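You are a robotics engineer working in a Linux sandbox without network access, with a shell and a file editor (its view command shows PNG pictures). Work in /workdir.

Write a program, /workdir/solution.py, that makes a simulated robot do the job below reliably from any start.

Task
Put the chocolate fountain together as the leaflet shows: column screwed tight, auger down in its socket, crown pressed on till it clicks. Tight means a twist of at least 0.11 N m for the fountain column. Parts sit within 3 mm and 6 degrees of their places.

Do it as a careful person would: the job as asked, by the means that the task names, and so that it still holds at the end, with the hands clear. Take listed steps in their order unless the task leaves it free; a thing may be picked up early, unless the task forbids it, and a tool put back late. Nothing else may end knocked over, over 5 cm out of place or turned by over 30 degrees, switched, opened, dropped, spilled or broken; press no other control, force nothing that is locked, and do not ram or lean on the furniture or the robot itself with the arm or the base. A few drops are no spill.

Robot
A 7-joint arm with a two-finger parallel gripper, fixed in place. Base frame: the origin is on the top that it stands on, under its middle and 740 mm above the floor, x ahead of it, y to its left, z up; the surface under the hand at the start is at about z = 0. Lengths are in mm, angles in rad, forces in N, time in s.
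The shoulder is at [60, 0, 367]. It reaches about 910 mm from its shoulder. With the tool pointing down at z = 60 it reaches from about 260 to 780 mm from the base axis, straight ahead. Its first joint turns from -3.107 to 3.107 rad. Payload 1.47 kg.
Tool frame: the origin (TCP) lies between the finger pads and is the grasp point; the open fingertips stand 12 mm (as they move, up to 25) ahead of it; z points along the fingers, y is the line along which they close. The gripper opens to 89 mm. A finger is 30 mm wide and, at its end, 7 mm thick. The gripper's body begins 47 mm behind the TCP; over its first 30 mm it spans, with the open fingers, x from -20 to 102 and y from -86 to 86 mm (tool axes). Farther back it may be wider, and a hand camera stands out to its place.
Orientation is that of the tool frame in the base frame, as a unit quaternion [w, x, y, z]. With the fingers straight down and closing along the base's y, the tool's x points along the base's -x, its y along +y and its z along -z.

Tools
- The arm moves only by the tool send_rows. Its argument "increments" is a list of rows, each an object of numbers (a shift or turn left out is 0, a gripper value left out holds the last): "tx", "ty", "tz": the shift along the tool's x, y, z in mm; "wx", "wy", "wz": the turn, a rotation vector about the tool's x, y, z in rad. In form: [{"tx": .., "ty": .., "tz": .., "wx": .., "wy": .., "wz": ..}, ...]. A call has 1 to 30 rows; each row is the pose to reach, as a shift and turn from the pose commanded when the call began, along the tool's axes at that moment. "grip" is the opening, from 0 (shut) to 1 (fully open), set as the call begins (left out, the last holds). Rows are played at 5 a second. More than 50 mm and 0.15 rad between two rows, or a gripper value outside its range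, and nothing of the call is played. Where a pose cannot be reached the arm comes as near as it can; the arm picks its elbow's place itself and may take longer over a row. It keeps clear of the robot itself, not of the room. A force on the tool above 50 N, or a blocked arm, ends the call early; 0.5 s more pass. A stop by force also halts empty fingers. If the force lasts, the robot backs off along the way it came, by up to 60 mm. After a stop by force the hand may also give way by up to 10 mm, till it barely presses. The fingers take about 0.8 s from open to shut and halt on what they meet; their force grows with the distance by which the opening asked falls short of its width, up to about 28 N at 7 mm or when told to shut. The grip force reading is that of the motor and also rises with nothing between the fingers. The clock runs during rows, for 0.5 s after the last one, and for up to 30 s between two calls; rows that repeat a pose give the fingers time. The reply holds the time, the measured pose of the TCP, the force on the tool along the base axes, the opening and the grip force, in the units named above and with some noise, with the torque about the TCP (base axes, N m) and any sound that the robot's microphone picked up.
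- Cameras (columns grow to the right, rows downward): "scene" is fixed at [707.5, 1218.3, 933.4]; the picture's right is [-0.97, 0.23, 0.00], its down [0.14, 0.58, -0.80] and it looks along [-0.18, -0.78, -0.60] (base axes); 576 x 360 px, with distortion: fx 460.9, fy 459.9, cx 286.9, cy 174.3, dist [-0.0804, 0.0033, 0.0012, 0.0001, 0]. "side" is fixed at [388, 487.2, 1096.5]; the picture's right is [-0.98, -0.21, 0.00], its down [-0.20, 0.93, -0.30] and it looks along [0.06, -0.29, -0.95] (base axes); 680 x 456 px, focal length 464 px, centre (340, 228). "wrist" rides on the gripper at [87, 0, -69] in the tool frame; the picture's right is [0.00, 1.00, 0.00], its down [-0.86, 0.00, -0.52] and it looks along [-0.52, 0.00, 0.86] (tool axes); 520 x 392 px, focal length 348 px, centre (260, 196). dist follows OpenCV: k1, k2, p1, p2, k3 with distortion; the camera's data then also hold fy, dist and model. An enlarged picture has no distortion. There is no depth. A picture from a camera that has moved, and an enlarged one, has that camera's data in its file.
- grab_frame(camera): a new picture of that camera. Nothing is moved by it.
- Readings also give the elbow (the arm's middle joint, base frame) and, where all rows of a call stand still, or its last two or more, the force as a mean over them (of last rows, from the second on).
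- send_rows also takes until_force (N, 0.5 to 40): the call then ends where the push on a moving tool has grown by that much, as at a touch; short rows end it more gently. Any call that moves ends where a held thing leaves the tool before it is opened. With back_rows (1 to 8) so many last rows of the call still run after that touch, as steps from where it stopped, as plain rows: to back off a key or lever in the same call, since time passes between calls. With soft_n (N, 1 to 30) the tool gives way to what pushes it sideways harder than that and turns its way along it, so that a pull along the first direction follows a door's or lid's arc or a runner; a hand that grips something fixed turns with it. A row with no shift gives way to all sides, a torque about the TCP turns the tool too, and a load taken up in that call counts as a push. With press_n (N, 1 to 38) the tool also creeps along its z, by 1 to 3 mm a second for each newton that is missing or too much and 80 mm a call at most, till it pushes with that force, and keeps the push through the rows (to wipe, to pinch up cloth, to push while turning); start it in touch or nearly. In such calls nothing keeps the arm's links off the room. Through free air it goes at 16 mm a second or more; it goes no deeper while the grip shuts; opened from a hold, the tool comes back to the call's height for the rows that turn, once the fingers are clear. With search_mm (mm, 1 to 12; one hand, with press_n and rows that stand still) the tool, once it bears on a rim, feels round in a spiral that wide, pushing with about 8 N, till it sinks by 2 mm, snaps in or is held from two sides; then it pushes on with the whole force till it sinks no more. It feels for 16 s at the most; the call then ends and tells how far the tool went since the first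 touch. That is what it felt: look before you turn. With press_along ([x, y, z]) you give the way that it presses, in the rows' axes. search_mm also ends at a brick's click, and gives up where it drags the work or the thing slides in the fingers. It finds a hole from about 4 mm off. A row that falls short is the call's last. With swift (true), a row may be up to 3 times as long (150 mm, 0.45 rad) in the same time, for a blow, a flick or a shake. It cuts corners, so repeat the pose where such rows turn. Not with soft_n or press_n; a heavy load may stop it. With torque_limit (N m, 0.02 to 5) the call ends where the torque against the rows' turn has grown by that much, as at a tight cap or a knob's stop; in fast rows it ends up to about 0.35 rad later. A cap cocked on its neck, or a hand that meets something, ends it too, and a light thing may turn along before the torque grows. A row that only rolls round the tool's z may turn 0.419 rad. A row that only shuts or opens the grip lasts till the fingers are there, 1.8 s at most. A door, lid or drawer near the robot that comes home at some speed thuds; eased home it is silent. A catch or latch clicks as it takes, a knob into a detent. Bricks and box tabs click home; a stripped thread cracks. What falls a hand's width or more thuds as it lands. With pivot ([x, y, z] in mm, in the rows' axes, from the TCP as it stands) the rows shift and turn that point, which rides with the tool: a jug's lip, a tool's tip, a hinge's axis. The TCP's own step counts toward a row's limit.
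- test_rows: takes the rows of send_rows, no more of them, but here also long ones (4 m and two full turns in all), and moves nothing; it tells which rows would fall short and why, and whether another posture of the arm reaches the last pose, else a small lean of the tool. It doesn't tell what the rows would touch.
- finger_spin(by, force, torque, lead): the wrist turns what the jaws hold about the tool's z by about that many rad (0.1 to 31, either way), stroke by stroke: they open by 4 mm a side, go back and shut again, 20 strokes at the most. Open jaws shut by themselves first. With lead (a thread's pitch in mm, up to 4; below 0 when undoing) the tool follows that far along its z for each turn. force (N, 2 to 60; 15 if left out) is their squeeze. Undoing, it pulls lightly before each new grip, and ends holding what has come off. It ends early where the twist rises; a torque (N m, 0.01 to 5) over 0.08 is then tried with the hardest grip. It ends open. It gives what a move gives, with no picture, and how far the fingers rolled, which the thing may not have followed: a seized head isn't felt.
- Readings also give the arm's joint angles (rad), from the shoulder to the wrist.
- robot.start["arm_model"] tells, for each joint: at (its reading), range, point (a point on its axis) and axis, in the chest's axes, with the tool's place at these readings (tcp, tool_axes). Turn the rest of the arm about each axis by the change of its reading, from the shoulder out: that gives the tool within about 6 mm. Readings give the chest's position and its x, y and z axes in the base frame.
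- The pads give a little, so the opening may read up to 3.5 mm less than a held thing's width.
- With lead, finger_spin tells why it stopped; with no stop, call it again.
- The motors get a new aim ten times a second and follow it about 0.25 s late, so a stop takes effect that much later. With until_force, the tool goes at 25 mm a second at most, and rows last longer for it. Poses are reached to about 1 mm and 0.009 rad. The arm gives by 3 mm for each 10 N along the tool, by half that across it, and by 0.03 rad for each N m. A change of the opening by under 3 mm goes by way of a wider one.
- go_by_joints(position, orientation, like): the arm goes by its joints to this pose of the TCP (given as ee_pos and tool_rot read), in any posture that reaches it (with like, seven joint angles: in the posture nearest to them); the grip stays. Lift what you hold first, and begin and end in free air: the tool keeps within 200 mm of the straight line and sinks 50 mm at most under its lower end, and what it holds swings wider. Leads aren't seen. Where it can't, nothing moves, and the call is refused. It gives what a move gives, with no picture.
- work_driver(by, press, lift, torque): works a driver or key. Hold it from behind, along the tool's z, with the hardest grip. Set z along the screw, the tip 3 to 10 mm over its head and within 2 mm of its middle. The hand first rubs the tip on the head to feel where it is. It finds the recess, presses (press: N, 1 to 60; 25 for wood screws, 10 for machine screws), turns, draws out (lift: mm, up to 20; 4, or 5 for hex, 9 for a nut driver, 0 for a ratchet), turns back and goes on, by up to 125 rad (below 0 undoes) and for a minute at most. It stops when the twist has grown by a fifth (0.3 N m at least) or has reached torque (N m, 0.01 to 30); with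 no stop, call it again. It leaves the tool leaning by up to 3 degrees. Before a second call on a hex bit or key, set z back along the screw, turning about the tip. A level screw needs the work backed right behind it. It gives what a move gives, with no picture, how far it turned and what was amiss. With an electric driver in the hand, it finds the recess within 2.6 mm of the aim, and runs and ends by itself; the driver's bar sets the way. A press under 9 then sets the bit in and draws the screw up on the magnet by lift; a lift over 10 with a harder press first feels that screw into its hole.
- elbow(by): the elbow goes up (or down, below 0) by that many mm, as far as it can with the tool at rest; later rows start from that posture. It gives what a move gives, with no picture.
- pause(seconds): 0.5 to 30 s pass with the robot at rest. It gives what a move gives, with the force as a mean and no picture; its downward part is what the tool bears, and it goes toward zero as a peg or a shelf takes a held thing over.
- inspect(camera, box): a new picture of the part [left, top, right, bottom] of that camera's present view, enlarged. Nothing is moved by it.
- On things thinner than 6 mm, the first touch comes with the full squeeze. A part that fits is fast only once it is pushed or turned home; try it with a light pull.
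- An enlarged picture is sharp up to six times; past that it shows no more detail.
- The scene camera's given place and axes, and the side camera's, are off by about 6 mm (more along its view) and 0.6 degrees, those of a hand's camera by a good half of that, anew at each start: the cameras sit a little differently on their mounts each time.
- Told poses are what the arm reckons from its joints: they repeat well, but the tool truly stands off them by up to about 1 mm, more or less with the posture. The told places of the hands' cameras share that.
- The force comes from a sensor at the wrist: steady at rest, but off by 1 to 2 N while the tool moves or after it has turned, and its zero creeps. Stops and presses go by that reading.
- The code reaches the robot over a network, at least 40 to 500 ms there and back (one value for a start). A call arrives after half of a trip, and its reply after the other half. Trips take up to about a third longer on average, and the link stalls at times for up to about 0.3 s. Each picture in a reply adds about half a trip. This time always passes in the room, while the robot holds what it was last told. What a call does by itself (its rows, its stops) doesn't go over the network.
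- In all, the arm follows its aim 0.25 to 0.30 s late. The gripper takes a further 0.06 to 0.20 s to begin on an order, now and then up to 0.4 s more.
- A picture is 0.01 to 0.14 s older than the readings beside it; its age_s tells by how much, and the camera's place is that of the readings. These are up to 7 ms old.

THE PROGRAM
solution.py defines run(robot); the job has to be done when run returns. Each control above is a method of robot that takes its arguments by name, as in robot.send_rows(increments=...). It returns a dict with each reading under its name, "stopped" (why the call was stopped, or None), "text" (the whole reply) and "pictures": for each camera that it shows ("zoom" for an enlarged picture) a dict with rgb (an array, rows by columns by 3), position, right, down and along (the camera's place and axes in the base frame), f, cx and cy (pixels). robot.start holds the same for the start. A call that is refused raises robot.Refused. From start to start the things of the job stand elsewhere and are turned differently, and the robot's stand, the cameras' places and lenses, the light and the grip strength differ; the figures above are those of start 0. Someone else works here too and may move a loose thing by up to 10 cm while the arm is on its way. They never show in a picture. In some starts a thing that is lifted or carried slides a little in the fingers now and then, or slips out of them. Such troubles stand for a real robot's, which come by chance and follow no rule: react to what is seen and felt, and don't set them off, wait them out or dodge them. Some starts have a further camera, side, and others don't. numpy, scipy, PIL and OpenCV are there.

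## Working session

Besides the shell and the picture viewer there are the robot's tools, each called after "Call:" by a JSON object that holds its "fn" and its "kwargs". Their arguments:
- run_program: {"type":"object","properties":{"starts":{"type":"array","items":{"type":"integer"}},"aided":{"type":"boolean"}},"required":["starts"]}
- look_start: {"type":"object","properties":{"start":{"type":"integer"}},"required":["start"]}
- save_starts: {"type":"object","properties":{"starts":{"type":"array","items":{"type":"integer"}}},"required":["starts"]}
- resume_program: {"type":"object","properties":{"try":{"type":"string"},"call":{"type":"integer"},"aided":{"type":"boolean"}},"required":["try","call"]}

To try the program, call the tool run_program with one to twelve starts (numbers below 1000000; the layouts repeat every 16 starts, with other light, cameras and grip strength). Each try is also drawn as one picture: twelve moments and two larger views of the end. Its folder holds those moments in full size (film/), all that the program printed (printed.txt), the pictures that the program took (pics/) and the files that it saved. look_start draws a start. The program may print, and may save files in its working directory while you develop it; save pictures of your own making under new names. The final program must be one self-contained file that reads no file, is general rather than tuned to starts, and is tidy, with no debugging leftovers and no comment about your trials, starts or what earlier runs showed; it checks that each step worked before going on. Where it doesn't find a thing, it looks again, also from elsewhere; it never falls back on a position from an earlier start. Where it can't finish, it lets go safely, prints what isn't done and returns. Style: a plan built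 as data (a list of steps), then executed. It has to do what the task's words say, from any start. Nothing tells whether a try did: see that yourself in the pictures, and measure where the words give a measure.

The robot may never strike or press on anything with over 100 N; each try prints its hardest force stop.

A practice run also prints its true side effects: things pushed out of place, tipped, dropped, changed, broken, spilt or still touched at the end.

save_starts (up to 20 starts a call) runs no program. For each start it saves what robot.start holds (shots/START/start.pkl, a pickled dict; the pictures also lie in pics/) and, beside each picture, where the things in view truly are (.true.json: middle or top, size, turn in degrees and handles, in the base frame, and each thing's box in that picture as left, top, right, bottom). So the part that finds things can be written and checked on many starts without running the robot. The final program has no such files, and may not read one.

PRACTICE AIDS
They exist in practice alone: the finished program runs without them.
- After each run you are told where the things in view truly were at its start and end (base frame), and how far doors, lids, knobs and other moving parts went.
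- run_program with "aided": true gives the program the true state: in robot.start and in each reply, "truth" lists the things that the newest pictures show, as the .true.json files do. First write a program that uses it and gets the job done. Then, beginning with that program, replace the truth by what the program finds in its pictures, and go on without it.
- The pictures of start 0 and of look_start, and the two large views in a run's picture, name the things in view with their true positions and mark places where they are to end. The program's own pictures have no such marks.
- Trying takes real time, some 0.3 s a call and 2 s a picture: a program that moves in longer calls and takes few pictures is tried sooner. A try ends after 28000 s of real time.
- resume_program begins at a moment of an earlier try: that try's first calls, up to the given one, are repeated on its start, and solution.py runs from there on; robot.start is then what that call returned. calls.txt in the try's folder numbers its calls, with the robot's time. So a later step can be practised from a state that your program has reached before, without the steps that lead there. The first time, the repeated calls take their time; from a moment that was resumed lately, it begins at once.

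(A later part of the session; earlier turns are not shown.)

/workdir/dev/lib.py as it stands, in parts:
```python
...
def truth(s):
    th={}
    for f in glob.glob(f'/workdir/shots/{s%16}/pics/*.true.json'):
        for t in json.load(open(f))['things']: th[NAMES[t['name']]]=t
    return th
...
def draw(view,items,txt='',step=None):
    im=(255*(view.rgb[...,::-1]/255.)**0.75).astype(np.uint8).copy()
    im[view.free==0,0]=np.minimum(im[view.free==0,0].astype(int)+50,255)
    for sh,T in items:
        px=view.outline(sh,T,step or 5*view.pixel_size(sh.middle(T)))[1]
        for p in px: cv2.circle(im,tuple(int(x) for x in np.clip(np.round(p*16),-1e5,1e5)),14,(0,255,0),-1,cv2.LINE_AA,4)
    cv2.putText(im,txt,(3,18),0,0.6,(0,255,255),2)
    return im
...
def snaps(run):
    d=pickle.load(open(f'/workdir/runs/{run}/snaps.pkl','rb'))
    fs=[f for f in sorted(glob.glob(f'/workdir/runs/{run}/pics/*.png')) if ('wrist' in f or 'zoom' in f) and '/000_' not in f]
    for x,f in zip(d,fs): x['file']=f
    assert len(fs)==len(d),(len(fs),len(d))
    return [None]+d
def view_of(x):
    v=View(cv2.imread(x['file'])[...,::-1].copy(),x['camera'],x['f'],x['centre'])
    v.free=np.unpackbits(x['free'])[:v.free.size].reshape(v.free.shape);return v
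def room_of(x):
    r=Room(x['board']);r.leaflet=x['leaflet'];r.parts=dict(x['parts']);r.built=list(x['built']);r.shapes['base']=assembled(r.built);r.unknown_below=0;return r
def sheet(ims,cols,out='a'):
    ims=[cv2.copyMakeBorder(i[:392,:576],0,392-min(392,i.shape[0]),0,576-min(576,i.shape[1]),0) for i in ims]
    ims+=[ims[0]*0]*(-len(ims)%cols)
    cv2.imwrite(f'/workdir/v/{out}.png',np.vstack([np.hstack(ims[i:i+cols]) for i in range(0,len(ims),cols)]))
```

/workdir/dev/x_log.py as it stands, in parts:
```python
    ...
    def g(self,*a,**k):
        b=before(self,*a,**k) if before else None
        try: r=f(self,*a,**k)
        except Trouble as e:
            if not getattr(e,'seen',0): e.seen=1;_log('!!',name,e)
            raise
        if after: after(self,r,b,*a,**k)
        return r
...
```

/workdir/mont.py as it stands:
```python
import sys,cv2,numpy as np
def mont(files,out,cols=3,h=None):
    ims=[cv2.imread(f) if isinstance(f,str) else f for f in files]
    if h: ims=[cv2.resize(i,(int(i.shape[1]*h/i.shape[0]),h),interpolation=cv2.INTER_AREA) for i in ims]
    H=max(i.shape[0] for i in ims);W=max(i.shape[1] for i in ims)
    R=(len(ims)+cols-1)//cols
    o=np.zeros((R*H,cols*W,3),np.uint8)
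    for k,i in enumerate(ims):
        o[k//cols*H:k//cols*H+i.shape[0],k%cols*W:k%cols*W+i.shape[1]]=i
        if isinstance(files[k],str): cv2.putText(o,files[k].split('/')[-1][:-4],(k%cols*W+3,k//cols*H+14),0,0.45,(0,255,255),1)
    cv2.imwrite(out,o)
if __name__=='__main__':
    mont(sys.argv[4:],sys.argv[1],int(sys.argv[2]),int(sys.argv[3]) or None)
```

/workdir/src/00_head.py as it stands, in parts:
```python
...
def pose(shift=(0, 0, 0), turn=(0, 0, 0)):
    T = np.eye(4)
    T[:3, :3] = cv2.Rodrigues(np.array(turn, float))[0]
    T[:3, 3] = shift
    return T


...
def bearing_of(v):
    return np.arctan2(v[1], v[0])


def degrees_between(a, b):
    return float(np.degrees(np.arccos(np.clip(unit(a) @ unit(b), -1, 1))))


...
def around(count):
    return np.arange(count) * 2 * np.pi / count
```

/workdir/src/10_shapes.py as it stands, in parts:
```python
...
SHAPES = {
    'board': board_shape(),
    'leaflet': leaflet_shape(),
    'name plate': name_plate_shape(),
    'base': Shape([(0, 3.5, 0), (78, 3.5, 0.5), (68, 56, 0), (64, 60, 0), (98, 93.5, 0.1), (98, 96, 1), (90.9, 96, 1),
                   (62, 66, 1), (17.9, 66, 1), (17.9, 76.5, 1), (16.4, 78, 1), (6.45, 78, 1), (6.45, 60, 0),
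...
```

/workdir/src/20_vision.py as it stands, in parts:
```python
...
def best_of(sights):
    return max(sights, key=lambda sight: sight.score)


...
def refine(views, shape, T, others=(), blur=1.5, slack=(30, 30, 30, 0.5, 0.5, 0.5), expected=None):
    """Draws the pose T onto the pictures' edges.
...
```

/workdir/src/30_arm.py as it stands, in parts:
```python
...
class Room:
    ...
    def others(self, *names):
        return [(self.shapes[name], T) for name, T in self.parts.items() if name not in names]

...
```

View /workdir/v/a.png

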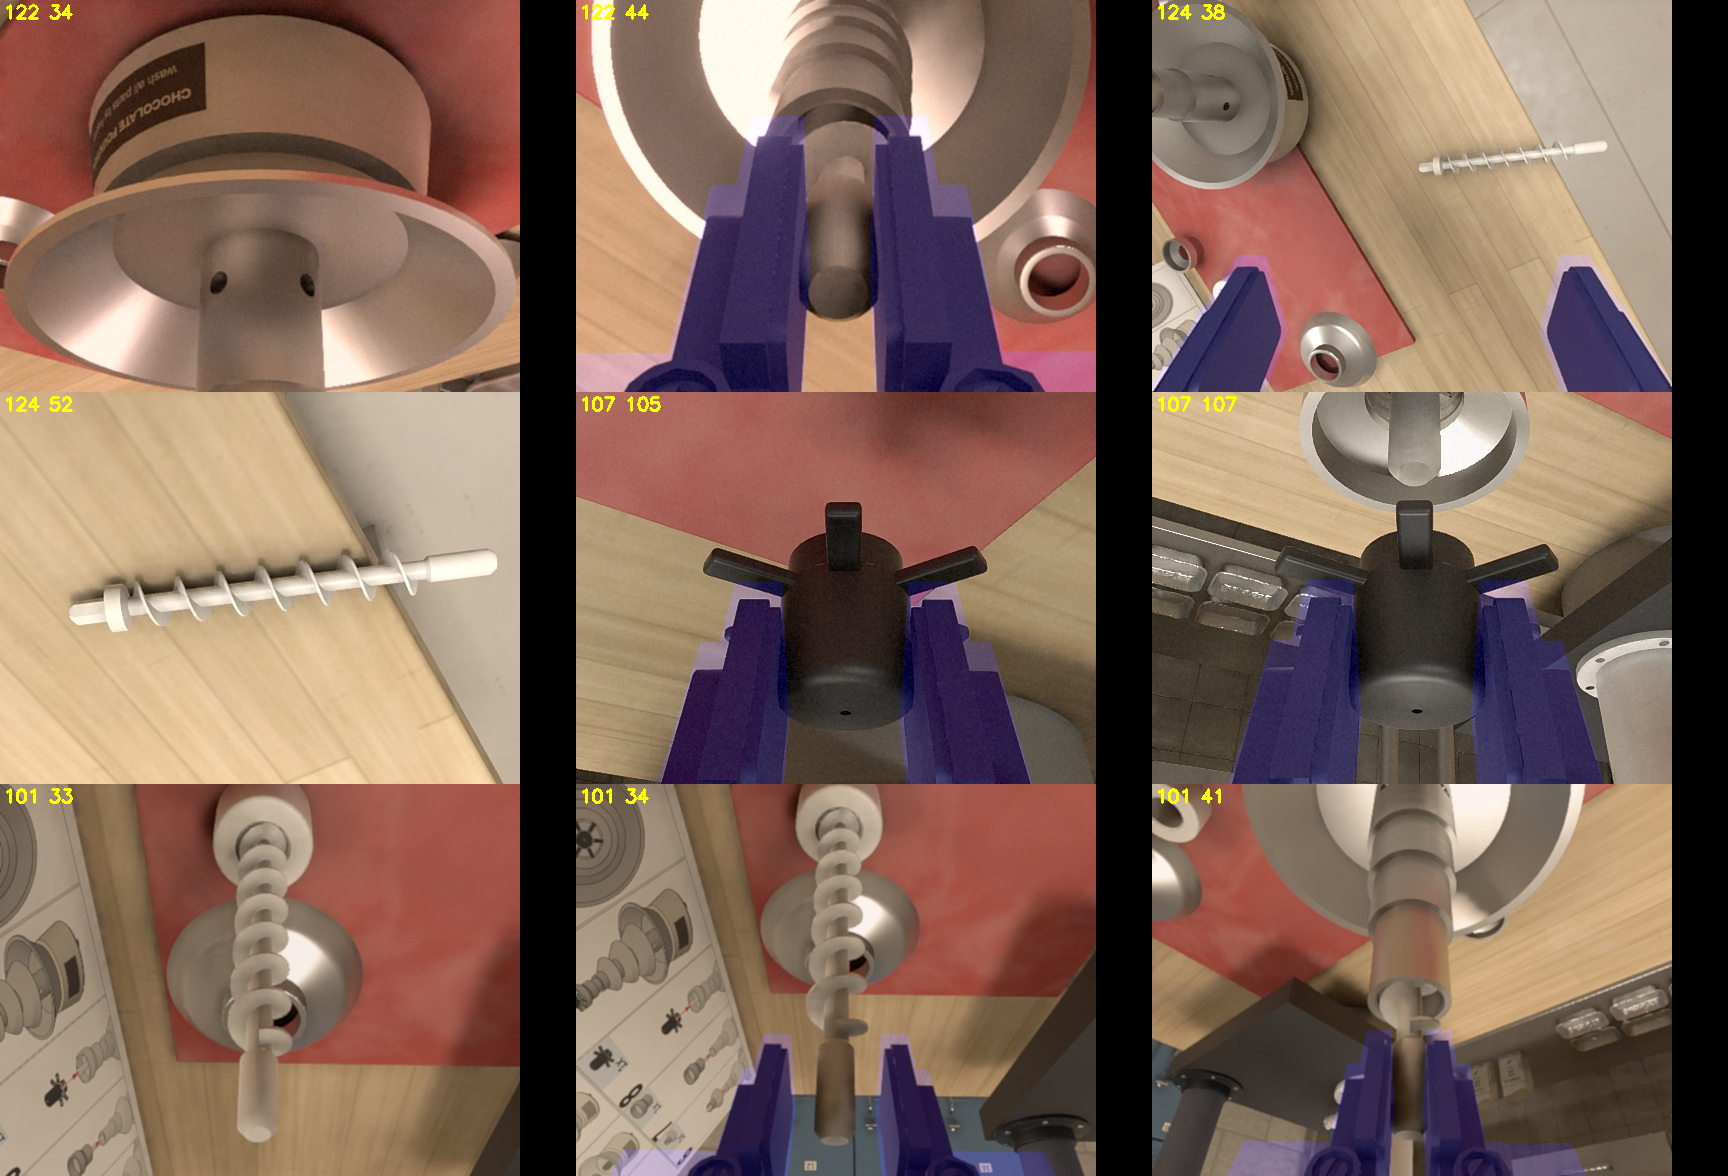

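```bash
cd /workdir/dev && cat > t18.py <<'E'
from lib import *
import re
ims=[]
for run in sorted(glob.glob('../runs/02[78]_*')):
    run=run.split('/')[-1];L=open(f'../runs/{run}/log.txt').read();S=snaps(run);o=''
    t=truth(int(run.split('start')[1]))['base'];shape=SHAPES['name plate']
    for m in re.finditer(r'#(\d+)[^#]*plate#(\d+)',L):
      for n in range(max(int(m[1])+1,int(m[2])-3),int(m[2])+1):
        x=S[n];v=view_of(x);r=room_of(x);base=r.parts['base']
        ss=[refine([v],shape,base@pose(turn=spin*Z),r.others(),blur=2.5,slack=(0.1,0.1,0.1,1e-4,1e-4,0.1)) for spin in around(72)]
        e=lambda s:(np.degrees(bearing_of(s.pose[:3,0]))-t['yaw']+180)%360-180
        b=best_of(ss);g=best_of([s for s in ss if abs(e(s))<8]);w=best_of([s for s in ss if abs(e(s))>12])
        o+=f' | #{n} true {g.score:.2f} e{e(g):.0f} wrong {w.score:.2f} e{e(w):.0f} az{degrees_between(-g.pose[:3,1],(v.eye-base[:3,3])*[1,1,0]):.0f}'
        if '122' in run and len(ims)<3: ims.append(draw(v,[(shape,g.pose)],str(n)))
    print(run[4:],o)
sheet(ims,3)
E
python t18.py
```

```text
start102  | #36 true 0.43 e-3 wrong 0.31 e-178 az78 | #37 true 0.00 e-5 wrong 0.37 e88 az160 | #38 true 0.00 e-5 wrong 0.24 e117 az130 | #39 true 0.62 e-2 wrong 0.48 e122 az17
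start104  | #31 true 0.46 e3 wrong 0.31 e16 az97 | #32 true 0.75 e-0 wrong 0.45 e-15 az26 | #102 true 0.45 e3 wrong 0.32 e15 az97 | #103 true 0.67 e-0 wrong 0.40 e16 az27
start109  | #31 true 0.00 e-6 wrong 0.35 e66 az174 | #32 true 0.57 e1 wrong 0.38 e-14 az68 | #33 true 0.78 e-0 wrong 0.44 e16 az8 | #98 true 0.00 e-0 wrong 0.29 e-78 az171 | #99 true 0.62 e1 wrong 0.40 e-16 az68 | #100 true 0.82 e0 wrong 0.48 e-13 az9
start119 
start96  | #31 true 0.80 e0 wrong 0.47 e-15 az15 | #96 true 0.81 e0 wrong 0.45 e-17 az15
start99  | #46 true 0.79 e0 wrong 0.45 e-16 az0 | #121 true 0.57 e1 wrong 0.41 e-102 az1
start101  | #31 true 0.71 e-0 wrong 0.51 e-77 az30 | #103 true 0.47 e-2 wrong 0.49 e137 az31 | #104 true 0.42 e-3 wrong 0.27 e-18 az93 | #105 true 0.07 e-8 wrong 0.07 e-171 az112 | #106 true 0.40 e2 wrong 0.36 e19 az92
start102  | #36 true 0.50 e-2 wrong 0.37 e-33 az77 | #37 true 0.00 e-5 wrong 0.31 e118 az130 | #38 true 0.00 e-5 wrong 0.27 e117 az130 | #39 true 0.76 e-1 wrong 0.46 e15 az16 | #121 true 0.58 e-2 wrong 0.45 e-33 az77 | #122 true 0.72 e-1 wrong 0.49 e-93 az16
start107  | #31 true 0.67 e-1 wrong 0.42 e108 az2 | #101 true 0.65 e-1 wrong 0.41 e16 az2
start119  | #33 true 0.78 e-1 wrong 0.47 e15 az1 | #98 true 0.82 e-0 wrong 0.47 e15 az0
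start122  | #31 true 0.47 e1 wrong 0.43 e-118 az16 | #32 true 0.29 e-3 wrong 0.11 e14 az108 | #33 true 0.00 e-5 wrong 0.16 e33 az140 | #34 true 0.28 e1 wrong 0.51 e-153 az46 | #103 true 0.69 e0 wrong 0.38 e-18 az15
start124  | #31 true 0.78 e-6 wrong 0.48 e-15 az5 | #36 true 0.77 e-6 wrong 0.47 e-17 az5 | #53 true 0.76 e-6 wrong 0.48 e-15 az5 | #139 true 0.71 e-5 wrong 0.46 e13 az31
```

View /workdir/v/a.png

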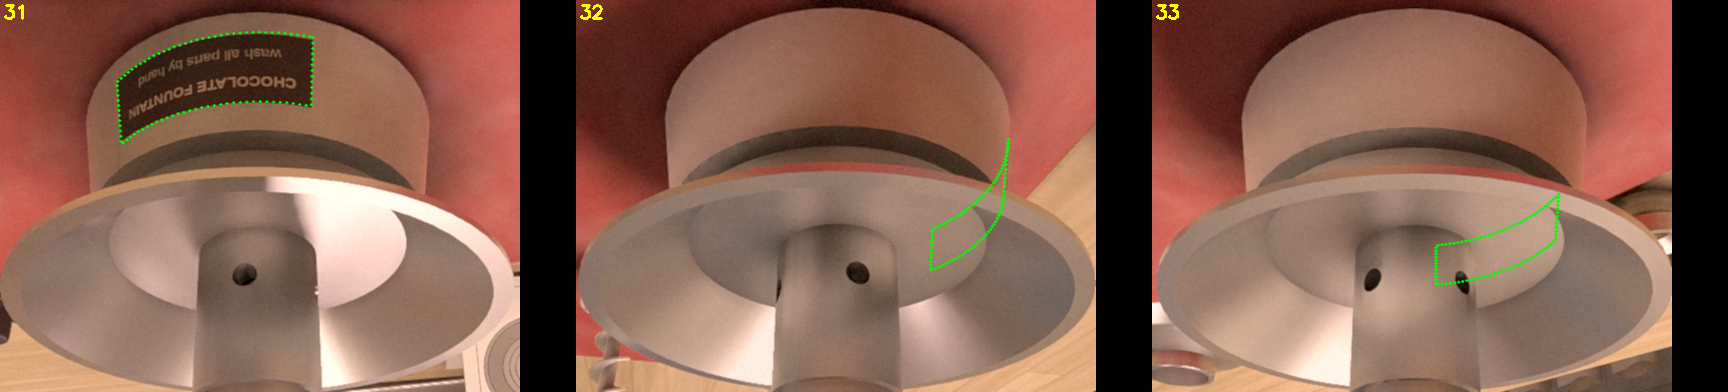

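```bash
cd /workdir && wc -l src/*.py && cat src/00_head.py src/10_shapes.py src/20_vision.py
```

```text
  105 src/00_head.py
  237 src/10_shapes.py
  235 src/20_vision.py
  112 src/25_search.py
  394 src/30_arm.py
  268 src/40_eyes.py
  350 src/50_job.py
   38 src/60_plan.py
 1739 total
"""Puts the chocolate fountain together in the leaflet's order.

The parts are found by matching the edges of their shapes to the hand camera's pictures.
The job is the list PLAN at the end of the file. Lengths are in mm, angles in rad unless
named as degrees, and a pose is a 4 x 4 matrix in the robot's base frame.
"""
from collections import namedtuple
from contextlib import suppress
from functools import cache
from itertools import permutations, product

import cv2
import numpy as np
from numpy.lib.stride_tricks import sliding_window_view
from numpy.linalg import inv, norm
from scipy.optimize import least_squares
from scipy.spatial.transform import Rotation

X, Y, Z = np.eye(3)


class Trouble(Exception):
    """A step did not go as meant."""


class BadHold(Trouble):
    """The held part had better be put down."""


class NoWay(Trouble):
    """The arm cannot get there."""


# ---------------------------------------------------------------- geometry

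def unit(v):
    return v / (norm(v, axis=-1, keepdims=True) + 1e-12)


def pose(shift=(0, 0, 0), turn=(0, 0, 0)):
    T = np.eye(4)
    T[:3, :3] = cv2.Rodrigues(np.array(turn, float))[0]
    T[:3, 3] = shift
    return T


def frame(origin, z, x=None):
    """The pose at origin with that z axis, and its x axis as near to x as may be."""
    z = unit(np.asarray(z, float))
    if x is None:
        x = X if abs(z[0]) < 0.9 else Y
    y = unit(np.cross(z, x))
    T = np.eye(4)
    T[:3] = np.c_[np.cross(y, z), y, z, origin]
    return T


def carry(T, points):
    return np.asarray(points, float) @ T[:3, :3].T + T[:3, 3]


def local(T, points):
    return (np.asarray(points, float) - T[:3, 3]) @ T[:3, :3]


def on_axis(T, height):
    return T[:3, 3] + height * T[:3, 2]


def shifted(T, shift):
    return pose(shift) @ T


def turned(T, turn, about):
    return pose(about, turn) @ pose(-np.asarray(about)) @ T


def turn_of(T):
    return Rotation.from_matrix(T[..., :3, :3]).as_rotvec()


def heading(angle):
    return np.array([np.cos(angle), np.sin(angle), 0.0])


def bearing_of(v):
    return np.arctan2(v[1], v[0])


def degrees_between(a, b):
    return float(np.degrees(np.arccos(np.clip(unit(a) @ unit(b), -1, 1))))


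def corners(xs, ys, zs):
    return np.array(list(product(xs, ys, zs)), float)


def most_typical(vectors):
    return min(vectors, key=lambda v: norm(np.array(vectors) - v, axis=1).sum())


def around(count):
    return np.arange(count) * 2 * np.pi / count


# ---------------------------------------------------------------- the parts' shapes

class Shape:
    """One or more bodies of revolution about z.

    profiles: corners (radius, height, weight) of each section, counterclockwise. The weight tells
    how clearly the corner shows as a ring; a side between two corners of no weight has no outline.
    fins: outlines, counterclockwise, of flat pieces that stand out from the body.
    envelope: a section that holds the fins too.
    """

    def __init__(self, *profiles, fins=(), fin_thickness=0.0, spin_period=0.0, envelope=None):
        self.profiles = [np.array(profile, float) for profile in profiles]
        first, second = (np.concatenate([np.roll(p, -ahead, axis=0) for p in self.profiles]) for ahead in (0, 1))
        self.rings, self.outlined = first[first[:, 2] > 0], first[:, 2] + second[:, 2] > 0
        self.start, self.end = first[:, :2], second[:, :2]
        self.normal = unit((self.end - self.start)[:, ::-1] * [1, -1])
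        self.fins, self.fin_thickness = np.array(fins, float).reshape(-1, 2, 3), fin_thickness
        self.spin_period = spin_period
        sections = [p[:, :2] for p in self.profiles] if envelope is None else [np.array(envelope, float)]
        outer = np.concatenate(sections)
        hull = cv2.convexHull(np.float32(np.r_[outer, outer * [-1, 1]]))[:, 0]
        self.hull = np.array(sorted(hull[hull[:, 0] >= 0].tolist(), key=lambda corner: corner[1]))
        self.radius, self.height = outer.max(axis=0)
        self.reach = np.hypot(self.radius, self.height / 2)
        air = np.ones((int(self.height) + 241, int(self.radius) + 121), np.uint8)
        for section in sections:
            cv2.fillPoly(air, [np.round(section + [0, 120]).astype(np.int32)], 0)
        self.field = cv2.distanceTransform(air, cv2.DIST_L2, cv2.DIST_MASK_PRECISE)

    def middle(self, T):
        return on_axis(T, self.height / 2)

    def distance(self, T, points):
        """How far the points are from the body at pose T, up to about 120 mm."""
        p = local(T, points)
        rows = np.clip(p[..., 2] + 120.5, 0, self.field.shape[0] - 1).astype(int)
        columns = np.minimum(np.hypot(p[..., 0], p[..., 1]) + 0.5, self.field.shape[1] - 1).astype(int)
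        return self.field[rows, columns]

    def hides(self, points, eye):
        """Which points the body hides from the eye, all in the body's own frame."""
        d = unit(eye - points)
        nr, nh = self.normal.T
        a, b, e = ((m[:, :2] * n[:, :2]).sum(1)[:, None] for m, n in ((d, d), (points, d), (points, points)))
        u = (self.normal * self.start).sum(1) - nh * points[:, 2:]
        v = nh * d[:, 2:]
        disc = nr ** 2 * (b * b - a * e) + 2 * b * u * v + a * u * u + e * v * v
        root = np.abs(nr) * np.sqrt(np.maximum(disc, 0))
        low, high = np.minimum(self.start, self.end) - 0.01, np.maximum(self.start, self.end) + 0.01
        far = norm(eye - points, axis=1)[:, None]
        hidden = np.zeros(len(points), bool)
        for sign in (1, -1):
            t = (sign * root - nr ** 2 * b - u * v) / (nr ** 2 * a - v * v + 1e-12)
            r, h = np.sqrt(np.abs(a * t * t + 2 * b * t + e)), points[:, 2:] + t * d[:, 2:]
            hidden |= ((disc >= 0) & (t > 0.4) & (t < far) & (r > low[:, 0]) & (r < high[:, 0])
                       & (h > low[:, 1]) & (h < high[:, 1])).any(1)
        return hidden

    def edges(self, eye, step):
        """Points, tangents and weights of the edges that the eye sees, in the body's frame."""
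        points, tangents, weights = [], [], []
        for r, h, weight in self.rings:
            angle = around(max(8, int(2 * np.pi * r / step)))
            c, s = np.cos(angle), np.sin(angle)
            points.append(np.stack([r * c, r * s, h + 0 * c], 1))
            tangents.append(np.stack([-s, c, 0 * c], 1))
            weights.append(weight + 0 * c)
        to_eye = eye - self.fins[:, 0]
        upper_edge = np.sign(np.cross(self.fins[:, 1] - self.fins[:, 0], to_eye)[:, 2] * to_eye[:, 2])
        lines = list(self.fins + upper_edge[:, None, None] * self.fin_thickness / 2 * Z)
        away, bearing = np.hypot(eye[0], eye[1]) + 1e-9, np.arctan2(eye[1], eye[0])
        for r0, h0, r1, h1, nr, nh in np.c_[self.start, self.end, self.normal][self.outlined]:
            cosine = (r0 - nh * (eye[2] - h0) / nr) / away if nr > 0.1 else 2
            if abs(cosine) < 1 and h1 - h0 > 2:
                for side in (1, -1):
                    out = heading(bearing + side * np.arccos(cosine))
                    lines.append((r0 * out + h0 * Z, r1 * out + h1 * Z))
        a, b = np.reshape(lines, (-1, 2, 3)).transpose(1, 0, 2)
        lengths = norm(b - a, axis=1)
        run = np.arange(step / 2, lengths.sum(), step)
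        line = np.searchsorted(np.cumsum(lengths), run)
        tangents.append(unit(b - a)[line])
        points.append(b[line] - (np.cumsum(lengths)[line] - run)[:, None] * tangents[-1])
        weights.append(np.ones(len(run)))
        points, tangents, weights = map(np.concatenate, (points, tangents, weights))
        seen = ~self.hides(points, eye)
        return points[seen], tangents[seen], weights[seen]


def tier_shape(rim, knee, bore, height):
    neck = height - 13
    return Shape([(rim, 0, 1), (*knee, 0), (bore + 4.1, neck, 0.6), (bore + 4.1, height - 0.7, 0.3),
                  (bore + 3.3, height, 0.8), (bore, height, 1), (bore, neck - 1.4, 0.7), (bore + 1.5, neck - 3, 0),
                  (knee[0] - 1, knee[1] - 2.5, 0), (rim - 3, 0, 0.5)])


def spokes(inner, outer, half_width, height):
    outline = [(inner, -half_width, height), (outer, -half_width, height),
               (outer, half_width, height), (inner, half_width, height)]
    return [carry(pose(turn=angle * Z), line) for angle in around(6) for line in zip(outline, outline[1:])]


def flight(radius, top, pitch, turns):
    """The rim of the auger's flight. Its upper end tells how the auger is turned, so it counts manifold."""
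    points = [radius * heading(2 * np.pi * t) + (top + pitch * t) * Z for t in np.linspace(-turns, 0, 163)]
    return list(zip(points, points[1:])) + 8 * [(points[-1] - 0.5 * X, (6, 0, top + 0.5))]


def drawing(lines, radius, height):
    """The shape of a thing that is known by straight lines alone."""
    return Shape([(0, 0, 0), (1, 0, 0), (0, 1, 0)], fins=lines, spin_period=2 * np.pi,
                 envelope=[(0, 0), (radius, 0), (0, height)])


def board_shape():
    rim = [(*BOARD_HALF * side, BOARD_TOP) for side in np.array([(1, 1), (-1, 1), (-1, -1), (1, -1), (1, 1)])]
    return drawing(list(zip(rim, rim[1:])), 250, BOARD_TOP)


def leaflet_shape():
    up = unit(np.array([0, LEAFLET_LEAN, LEAFLET_HEIGHT]))
    lines = [(x * X + 7 * up, x * X + 272 * up) for x in (-201, -121, -40, 40, 121, 201)]
    lines += [(x * X, x * X + 305 * up) for x in (-LEAFLET_HALF_WIDTH, LEAFLET_HALF_WIDTH)]
    lines += [(-201 * X + s * up, 201 * X + s * up) for s in (0, 140, 272, 305)]
    return drawing(lines, 120, LEAFLET_HEIGHT)


def name_plate_shape():
    rim = [r * heading(np.radians(way * angle - 90)) + h * Z
           for r, h, way in ((76, 17, 1), (70.8, 44.5, -1)) for angle in np.linspace(-30.7, 30.7, 9)]
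    return drawing(list(zip(rim, rim[1:] + rim[:1])), 76, 44)


BOARD_HALF, BOARD_TOP = np.array([350, 140]), 10.0
HOLDER_ON_BOARD = (-165, 75, BOARD_TOP)
TABLE_HALF = np.array([600, 400])
LEAFLET_HALF_WIDTH, LEAFLET_PROP, LEAFLET_LEAN, LEAFLET_DEPTH, LEAFLET_HEIGHT = 210, 140, 150, 195, 265

SHAPES = {
    'board': board_shape(),
    'leaflet': leaflet_shape(),
    'name plate': name_plate_shape(),
    'base': Shape([(0, 3.5, 0), (78, 3.5, 0.5), (68, 56, 0), (64, 60, 0), (98, 93.5, 0.1), (98, 96, 1), (90.9, 96, 1),
                   (62, 66, 1), (17.9, 66, 1), (17.9, 76.5, 1), (16.4, 78, 1), (6.45, 78, 1), (6.45, 60, 0),
                   (0, 60, 0)]),
    'column': Shape([(25, 0, 0.7), (25, 62, 0.8), (22, 62, 0.6), (22, 94, 0.8), (19, 94, 0.6), (19, 126, 0.8),
                     (16, 126, 0.6), (16, 165, 1.5), (13.4, 165, 0.5), (12.4, 164, 1.5), (12.4, 14, 0),
                     (18.4, 14, 0), (18.4, 1, 1), (19.4, 0, 1)]),
    'auger': Shape([(0, 0, 0), (5, 0, 0.3), (5, 18, 0), (11.4, 18, 1), (11.4, 26, 1), (9, 26, 0), (9, 160, 0),
                    (4.5, 160, 0), (4.5, 167.5, 0), (6.25, 169.5, 0.5), (6.25, 196.5, 0.5), (4, 200, 1), (0, 200, 0)],
                   fins=flight(11.4, 166.5, 20, 6.75), fin_thickness=-0.4, spin_period=2 * np.pi,
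                   envelope=[(0, 0), (5, 0), (5, 18), (11.4, 18), (11.4, 166), (6, 169), (6, 200), (0, 200)]),
    'holder': Shape([(23.5, 0, 0.7), (23.5, 28, 1), (21.5, 30, 0), (12.5, 30, 0.5), (12.5, 0, 0)]),
    'large tier': tier_shape(64, (49, 14), 22.4, 35),
    'medium tier': tier_shape(52, (40, 11.5), 19.4, 31),
    'small tier': tier_shape(41, (31, 10), 16.4, 28),
    'crown': Shape([(20.5, 0, 0.5), (20.5, 14, 0), (27, 19, 0.5), (27, 30, 1), (24, 30, 1), (24, 20, 0.8),
                    (12.4, 15.5, 1), (12.4, 12, 0.4), (16.2, 12, 0), (16.2, 1, 0.5), (17.2, 0, 0.5)]),
    'guide': Shape([(11.1, 0, 0.3), (11.1, 7, 0), (12.3, 7, 0), (12.3, 28.4, 0.7), (10.5, 31, 0), (0.75, 31, 0.5),
                    (0.75, 26, 0), (6.6, 26, 0), (6.6, 0, 0.5)],
                   fins=spokes(12.4, 27.7, 2.8, 9), fin_thickness=2.1, spin_period=np.pi / 3,
                   envelope=[(0, 0), (11, 0), (11, 7), (28, 7), (28, 11), (12.3, 11), (12.3, 30), (0, 31)]),
}


# ---------------------------------------------------------------- how the parts are held and where they go

# A grip: the tool's pose in the part's frame, the part's width there, how far the fingers open
# for it, and how awkward it is. It may be turned about the part's axis at will.
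Grip = namedtuple('Grip', 'tool width opening cost')

# A part: the height of its seat on the base; how far above the seat it enters its close fit, and how far
# above it it comes to rest by its own weight; by how many degrees it may stand askew, at what tilts it lies
# when fallen, and from what tilts it rights itself; and its grips.
Part = namedtuple('Part', 'seat entry proud tilts fallen rights grips')


def tip_reach(gap):
    """How far the fingertips stand ahead of the TCP at this opening."""
    return np.sqrt(55 ** 2 - (gap / 2 - 9) ** 2) - 30


def across(*rows):
    """Grips across the part, with the camera on either side.

    A row: the tool's lean from the part's axis (degrees), how far beside the axis and at what height
    of the part the pads' leading corner lies, the width, and the cost.
    """
    grips = []
    for lean, beside, height, width, cost in rows:
        for side in (1, -1) if lean else (1,):
            corner = pose((-side * beside, 0, height), (np.pi - side * np.radians(lean)) * Y)
            grips.append(Grip(corner @ pose((-15 * side, 0, -tip_reach(width))), width, width + 18, cost))
    return grips


def pinches(name):
    """Grips on the thin rim of a tier."""
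    (rim, _), (r, h) = SHAPES[name].start[:2]
    slope = unit(np.array([r - rim, 0, h]))
    return [Grip(frame((rim - 1.5) * X + (0.26 * rim - tip_reach(3)) * slope, slope, side * Y), 3, 12, 3)
            for side in (1, -1)]


PARTS = {
    'base': Part(0, 0, 0, (0, 5), (), (), []),
    'column': Part(66, 12, 5.7, (0, 4), (94,), (0,), across(
        (0, 15, 131, 32, 0), (20, 11, 130, 32, 0.4), (45, 6, 98, 38, 1), (55, 5, 66, 44, 0.9), (70, -2, 66, 44, 1),
        (85, -9, 66, 44, 1.3), (120, -13, 30, 50, 2), (140, -13, 30, 50, 2.5), (90, -6, 30, 50, 3),
        (140, -13, 15, 50, 3.5))),
    'auger': Part(60, 153, 0, (0, 3), (90,), (), across(
        (0, 15, 172, 12, 0), (20, 10, 172, 12, 0.5), (40, 5, 174, 12, 1.2), (60, 6, 175, 12, 2),
        (80, -1, 175, 12, 2.5))),
    'large tier': Part(108.3, 33, 0, (0, 8, 17, 27, 38), (180,), (0, 35, 62), across(
        (45, 1, 23.5, 53, 0), (38, 2, 23.5, 53, 0.5), (55, 0, 23.5, 53, 0.7), (0, 15, 24, 53, 1)
    ) + pinches('large tier')),
    'medium tier': Part(144.2, 33, 0, (0, 9, 18, 28, 39), (180,), (0, 35, 62), across(
        (30, 5, 19.5, 47, 0), (42, 2, 19.5, 47, 0.2), (55, 0, 19.5, 47, 0.9), (0, 15, 20, 47, 1)
    ) + pinches('medium tier')),
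    'small tier': Part(179.2, 40, 0, (0, 11, 23, 36), (180,), (0, 35, 60), across(
        (0, 15, 17.5, 41, 0), (20, 8, 16.5, 41, 0.3), (40, 2, 16.5, 41, 0.8)
    ) + pinches('small tier')),
    'crown': Part(219, 12, 1, (0, 14, 28, 42), (72, 180), (0, 35), across(
        (0, 15, 4, 54, 0), (0, 15, 10, 54, 0.8), (20, 8, 10, 54, 1), (40, 2, 10, 54, 1.3), (60, 0, 10, 54, 1.8),
        (85, -6, 9, 54, 2), (110, -10, -14.5, 41, 2.5), (120, -14, -12.5, 41, 2.5))),
    'guide': Part(242, 18, 0, (0, 13, 26, 40), (128, 180), (0, 35, 55), across(
        (0, 15, 14, 25, 0), (20, 8, 13, 25, 0.3), (40, 2, 13, 25, 0.8), (55, 0, 13, 25, 1.5), (75, -2, 13, 25, 2),
        (80, -2, -4, 54, 2.5), (95, -8, -5, 54, 2.5), (120, -13, -2, 54, 3), (150, -19, 7, 54, 3))),
}


def assembled(names):
    """The shape of the base with these parts in their seats."""
    return Shape(*[SHAPES[name].profiles[0] + (0, PARTS[name].seat, 0) for name in names])


# ---------------------------------------------------------------- seeing

Sight = namedtuple('Sight', 'score pose')


def best_of(sights):
    return max(sights, key=lambda sight: sight.score)


class View:
    """A picture, the pose of its camera, and what is known to stand in the way."""

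    def __init__(self, rgb, camera, f, centre):
        self.rgb, self.camera, self.f, self.centre = rgb, camera, f, np.array(centre, float)
        self.size = np.array(rgb.shape[1::-1])
        self.free = np.ones(rgb.shape[:2], np.uint8)
        self.tint = 0.0
        self._gradient = self._responses = None

    @classmethod
    def of(cls, picture):
        camera = np.eye(4)
        camera[:3] = np.c_[picture['right'], picture['down'], picture['along'], picture['position']]
        rgb, f, centre = np.asarray(picture['rgb']), picture['f'], (picture['cx'] - 0.5, picture['cy'] - 0.5)
        if np.any(picture.get('dist', 0)):
            lens, ideal = (np.array([[f, 0, centre[0]], [0, fy, centre[1]], [0, 0, 1]])
                           for fy in (picture.get('fy', f), f))
            rgb = cv2.undistort(rgb, lens, np.array(picture['dist'], float), None, ideal)
        return cls(rgb, camera, f, centre)

    @property
    def eye(self):
        return self.camera[:3, 3]

    def project(self, points):
        p = local(self.camera, points)
        return self.centre + self.f * p[..., :2] / np.maximum(p[..., 2:], 1.0)

    def ray(self, pixels):
        xy = (np.asarray(pixels, float) - self.centre) / self.f
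        return xy @ self.camera[:3, :2].T + self.camera[:3, 2]

    def at_height(self, pixels, z):
        ray = self.ray(pixels)
        return self.eye + ray * (z - self.eye[2]) / np.minimum(ray[..., 2:], -1e-3)

    def pixel_size(self, point):
        return max(local(self.camera, point)[2], 20.0) / self.f

    def cover(self, points):
        """Marks the convex body with these corners as standing before the camera."""
        cv2.fillConvexPoly(self.free, cv2.convexHull(np.clip(self.project(points), -3e4, 3e4).astype(np.int32)), 0)

    def shows(self, pixels):
        inside = np.all((pixels > 2) & (pixels < self.size - 3), axis=-1)
        index = np.clip(pixels + 0.5, 0, self.size - 1).astype(int)
        return inside & (self.free[index[..., 1], index[..., 0]] > 0)

    def reduced(self, factor):
        """The same view with pixels a whole number of times as large."""
        factor = max(1, int(round(factor)))
        w, h = self.size // factor
        small = View(cv2.resize(self.rgb[:h * factor, :w * factor], (w, h), interpolation=cv2.INTER_AREA),
                     self.camera, self.f / factor, (self.centre + 0.5) / factor - 0.5)
        small.free = self.free[:h * factor:factor, :w * factor:factor].copy()
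        return small

    def gradient(self):
        """The colours' slopes along columns and rows, in units of a faint edge."""
        if self._gradient is None:
            image = cv2.GaussianBlur(np.log(self.rgb.astype(np.float32) + 25), (0, 0), 0.9)
            image += self.tint * (image - image.mean(2, keepdims=True))
            gx, gy = cv2.Sobel(image, cv2.CV_32F, 1, 0) / 8, cv2.Sobel(image, cv2.CV_32F, 0, 1) / 8
            faint = 0.008 + 3 * float(np.percentile(norm(gx[::3, ::3], axis=2), 30))
            self._gradient = gx / faint, gy / faint
        return self._gradient

    def responses(self):
        """For eight directions of an edge, how clearly one runs through each pixel."""
        if self._responses is None:
            gx, gy = self.gradient()
            xx, xy, yy = (gx * gx).sum(2), (gx * gy).sum(2), (gy * gy).sum(2)
            across = np.array([np.sqrt(np.abs(np.sin(a) ** 2 * xx - np.sin(2 * a) * xy + np.cos(a) ** 2 * yy))
                               for a in around(8) / 2], np.float32)
            clear = np.maximum(across - 1.5 * np.roll(across, 4, axis=0), 0)
            clear /= clear + 1 + 0.5 * cv2.dilate(across.max(0), np.ones((5, 5), np.uint8))
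            self._responses = 2.5 * np.array([c - cv2.GaussianBlur(c, (0, 0), 5) for c in clear]) * self.free
        return self._responses

    def outline(self, shape, T, step, others=()):
        """The shape's visible edge points, their pixels, directions in the picture, and weights."""
        points, tangents, weights = shape.edges(local(T, self.eye), step)
        world = carry(T, points)
        seen = np.ones(len(points), bool)
        sight_line = unit(shape.middle(T) - self.eye)
        for other, place in others:
            if norm(np.cross(other.middle(place) - self.eye, sight_line)) < other.reach + shape.reach:
                seen &= ~other.hides(local(place, world), local(place, self.eye))
        pixels = self.project(world)
        along = unit(self.project(carry(T, points + 0.1 * tangents)) - pixels)
        return points[seen], pixels[seen], along[seen], weights[seen]

    def slide(self, shape, T, span, others=()):
        """How well the outline matches at each shift of up to span pixels."""
        step = max(3 * self.pixel_size(shape.middle(T)), shape.reach / 14)
        _, pixels, along, weights = self.outline(shape, T, step, others)
        total = weights.sum() + 8
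        near = np.all((pixels > -span) & (pixels < self.size - 1 + span), axis=1)
        if not near.any():
            return np.zeros((2 * span + 1,) * 2, np.float32)
        index = np.round(pixels[near]).astype(int)
        low, high = index.min(0) - span, index.max(0) + span + 1
        before, after = np.maximum(-low, 0), np.maximum(high - self.size, 0)
        patch = np.pad(self.responses()[:, max(low[1], 0):high[1], max(low[0], 0):high[0]],
                       ((0, 0), (before[1], after[1]), (before[0], after[0])))
        direction = np.round(np.arctan2(along[near, 1], along[near, 0]) * 8 / np.pi).astype(int) % 8
        index -= low + span
        windows = sliding_window_view(patch, (2 * span + 1,) * 2, axis=(1, 2))[direction, index[:, 1], index[:, 0]]
        return np.einsum('n,nij->ij', (weights[near] / total).astype(np.float32), windows)

    def edges_near(self, pixels, normals, span):
        """Offsets and strengths of the four clearest edges along each normal."""
        offsets = np.arange(-span - 1, span + 2)
        grid = (pixels[:, None] + offsets[:, None] * normals[:, None]).astype(np.float32)
        gx, gy = (cv2.remap(g, grid, None, cv2.INTER_CUBIC) for g in self.gradient())
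        nx, ny = normals[:, None, :1], normals[:, None, 1:]
        across, lengthwise = norm(gx * nx + gy * ny, axis=2), norm(gx * ny - gy * nx, axis=2)
        left, mid, right = across[:, :-2], across[:, 1:-1], across[:, 2:]
        clear = np.maximum(mid - 2 * lengthwise[:, 1:-1] - 0.3, 0) * ((mid >= left) & (mid > right))
        exact = offsets[1:-1] + np.clip(0.5 * (right - left) / (2 * mid - left - right + 1e-9), -0.5, 0.5)
        best = np.argsort(-clear, axis=1)[:, :4]
        clear = np.take_along_axis(clear, best, 1)
        return np.take_along_axis(exact, best, 1), clear / (clear + 0.6)


class Trace:
    """The edges of one view that lie near a shape's outline."""

    def __init__(self, view, shape, T, span_mm, others=()):
        self.view, self.scale = view, view.pixel_size(shape.middle(T))
        step = max(2 * self.scale, shape.reach / 50)
        points, pixels, along, weights = view.outline(shape, T, step, others)
        shown = view.shows(pixels)
        self.points, self.pixels, self.weights = points[shown], pixels[shown], weights[shown]
        self.normals = along[shown, ::-1] * [1, -1]
        self.offsets = self.strengths = np.zeros((0, 4))
        if shown.any():
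            self.offsets, self.strengths = view.edges_near(self.pixels, self.normals, int(span_mm / self.scale) + 2)

    def misses(self, world, blur):
        """For each point, how many pixels off its edge lies and how surely it has one."""
        moved = ((self.view.project(world) - self.pixels) * self.normals).sum(1)
        miss = self.offsets - moved[:, None]
        pull = self.strengths * np.exp(-0.5 * (miss / max(blur / self.scale, 0.7)) ** 2)
        total = pull.sum(1)
        return (pull * miss).sum(1) / (total + 1e-9), self.weights * total / (total + 0.25), pull.max(1, initial=0)

    def support(self, T):
        return self.weights @ self.misses(carry(T, self.points), 0.3)[2]


def refine(views, shape, T, others=(), blur=1.5, slack=(30, 30, 30, 0.5, 0.5, 0.5), expected=None):
    """Draws the pose T onto the pictures' edges.

    slack: how far the shape's middle may shift from the expected pose, and the shape turn,
    along the base axes. The score is the share of the outline that the pictures bear out.
    """
    expected = T if expected is None else expected
    stiffness = np.diag(1 / np.square(slack))
    traces = []
    for blur in [b for b in (blur, blur / 2, blur / 4) if b > 0.3] + [0.2]:
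        traces = [Trace(view, shape, T, 2.5 * blur, others) for view in views]
        for _ in range(5):
            middle = shape.middle(T)
            A = stiffness.copy()
            b = stiffness @ np.r_[shape.middle(expected) - middle, turn_of(expected @ inv(T))]
            if not shape.spin_period:
                A[3:, 3:] += 1e8 * np.outer(T[:3, 2], T[:3, 2])
            for trace in traces:
                world = carry(T, trace.points)
                miss, weight, _ = trace.misses(world, blur)
                p = local(trace.view.camera, world)
                slope = np.c_[trace.normals, -(trace.normals * p[:, :2]).sum(1) / p[:, 2]] * trace.view.f / p[:, 2:]
                slope = slope @ trace.view.camera[:3, :3].T
                J = np.c_[slope, np.cross(world - middle, slope)]
                weight = weight * 40 / (trace.weights.sum() + 40) / max(blur / trace.scale, 0.5) ** 2
                A += J.T @ (J * weight[:, None])
                b += J.T @ (weight * miss)
            change = np.linalg.solve(A, b)
            T = shifted(turned(T, change[3:], middle), change[:3])
    return Sight(sum(t.support(T) for t in traces) / (sum(t.weights.sum() for t in traces) + 15), T)


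def match(view, shape, guesses, span_mm, others=(), level=True, keep=4, **how):
    """The best fit that begins at one of the guessed poses, shifted by up to span_mm.

    level: the shift keeps the height, else the distance from the camera.
    """
    scale = view.pixel_size(shape.middle(guesses[0]))
    coarse = view.reduced(np.clip(shape.reach / 55, 0.6, 1.3) / scale)
    span = int(span_mm / coarse.pixel_size(shape.middle(guesses[0]))) + 1
    found = []
    for T in guesses:
        _, score, _, at = cv2.minMaxLoc(coarse.slide(shape, T, span, others))
        middle = shape.middle(T)
        pixel = coarse.project(middle) + at - span
        spot = (coarse.at_height(pixel, middle[2]) if level
                else coarse.eye + coarse.ray(pixel) * local(coarse.camera, middle)[2])
        found.append(Sight(score, shifted(T, spot - middle)))
    found.sort(key=lambda sight: -sight.score)
    return best_of(refine([view], shape, T, others, **how) for _, T in found[:keep])


def calibrate(views, fits, shape, mount):
    """The camera's mount and the shape's pose that agree with its fits in all the views.

    Also gives by how many mm the worst view is still off.
    """
    tools, edges = [view.camera @ inv(mount) for view in views], []
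    for view, T in zip(views, fits):
        trace = Trace(view, shape, T, 0.5)
        edges.append((trace, *trace.misses(carry(T, trace.points), 0.2)[:2]))

    def misses(x):
        camera, T = mount @ pose(x[:3], x[3:6]), fits[0] @ pose(x[6:9], (*x[9:], 0))
        for tool, (trace, miss, weight) in zip(tools, edges):
            trace.view.camera = tool @ camera
            moved = ((trace.view.project(carry(T, trace.points)) - trace.pixels) * trace.normals).sum(1)
            yield (moved - miss) * trace.scale * np.sqrt(weight / weight.sum())

    x = least_squares(lambda x: np.concatenate([*misses(x), x[:3] / 30, x[3:6] / 0.05]), np.zeros(11),
                      x_scale=[1] * 3 + [0.004] * 3 + [1] * 3 + [0.01] * 2).x
    return mount @ pose(x[:3], x[3:6]), fits[0] @ pose(x[6:9], (*x[9:], 0)), max(map(norm, misses(x)))
```

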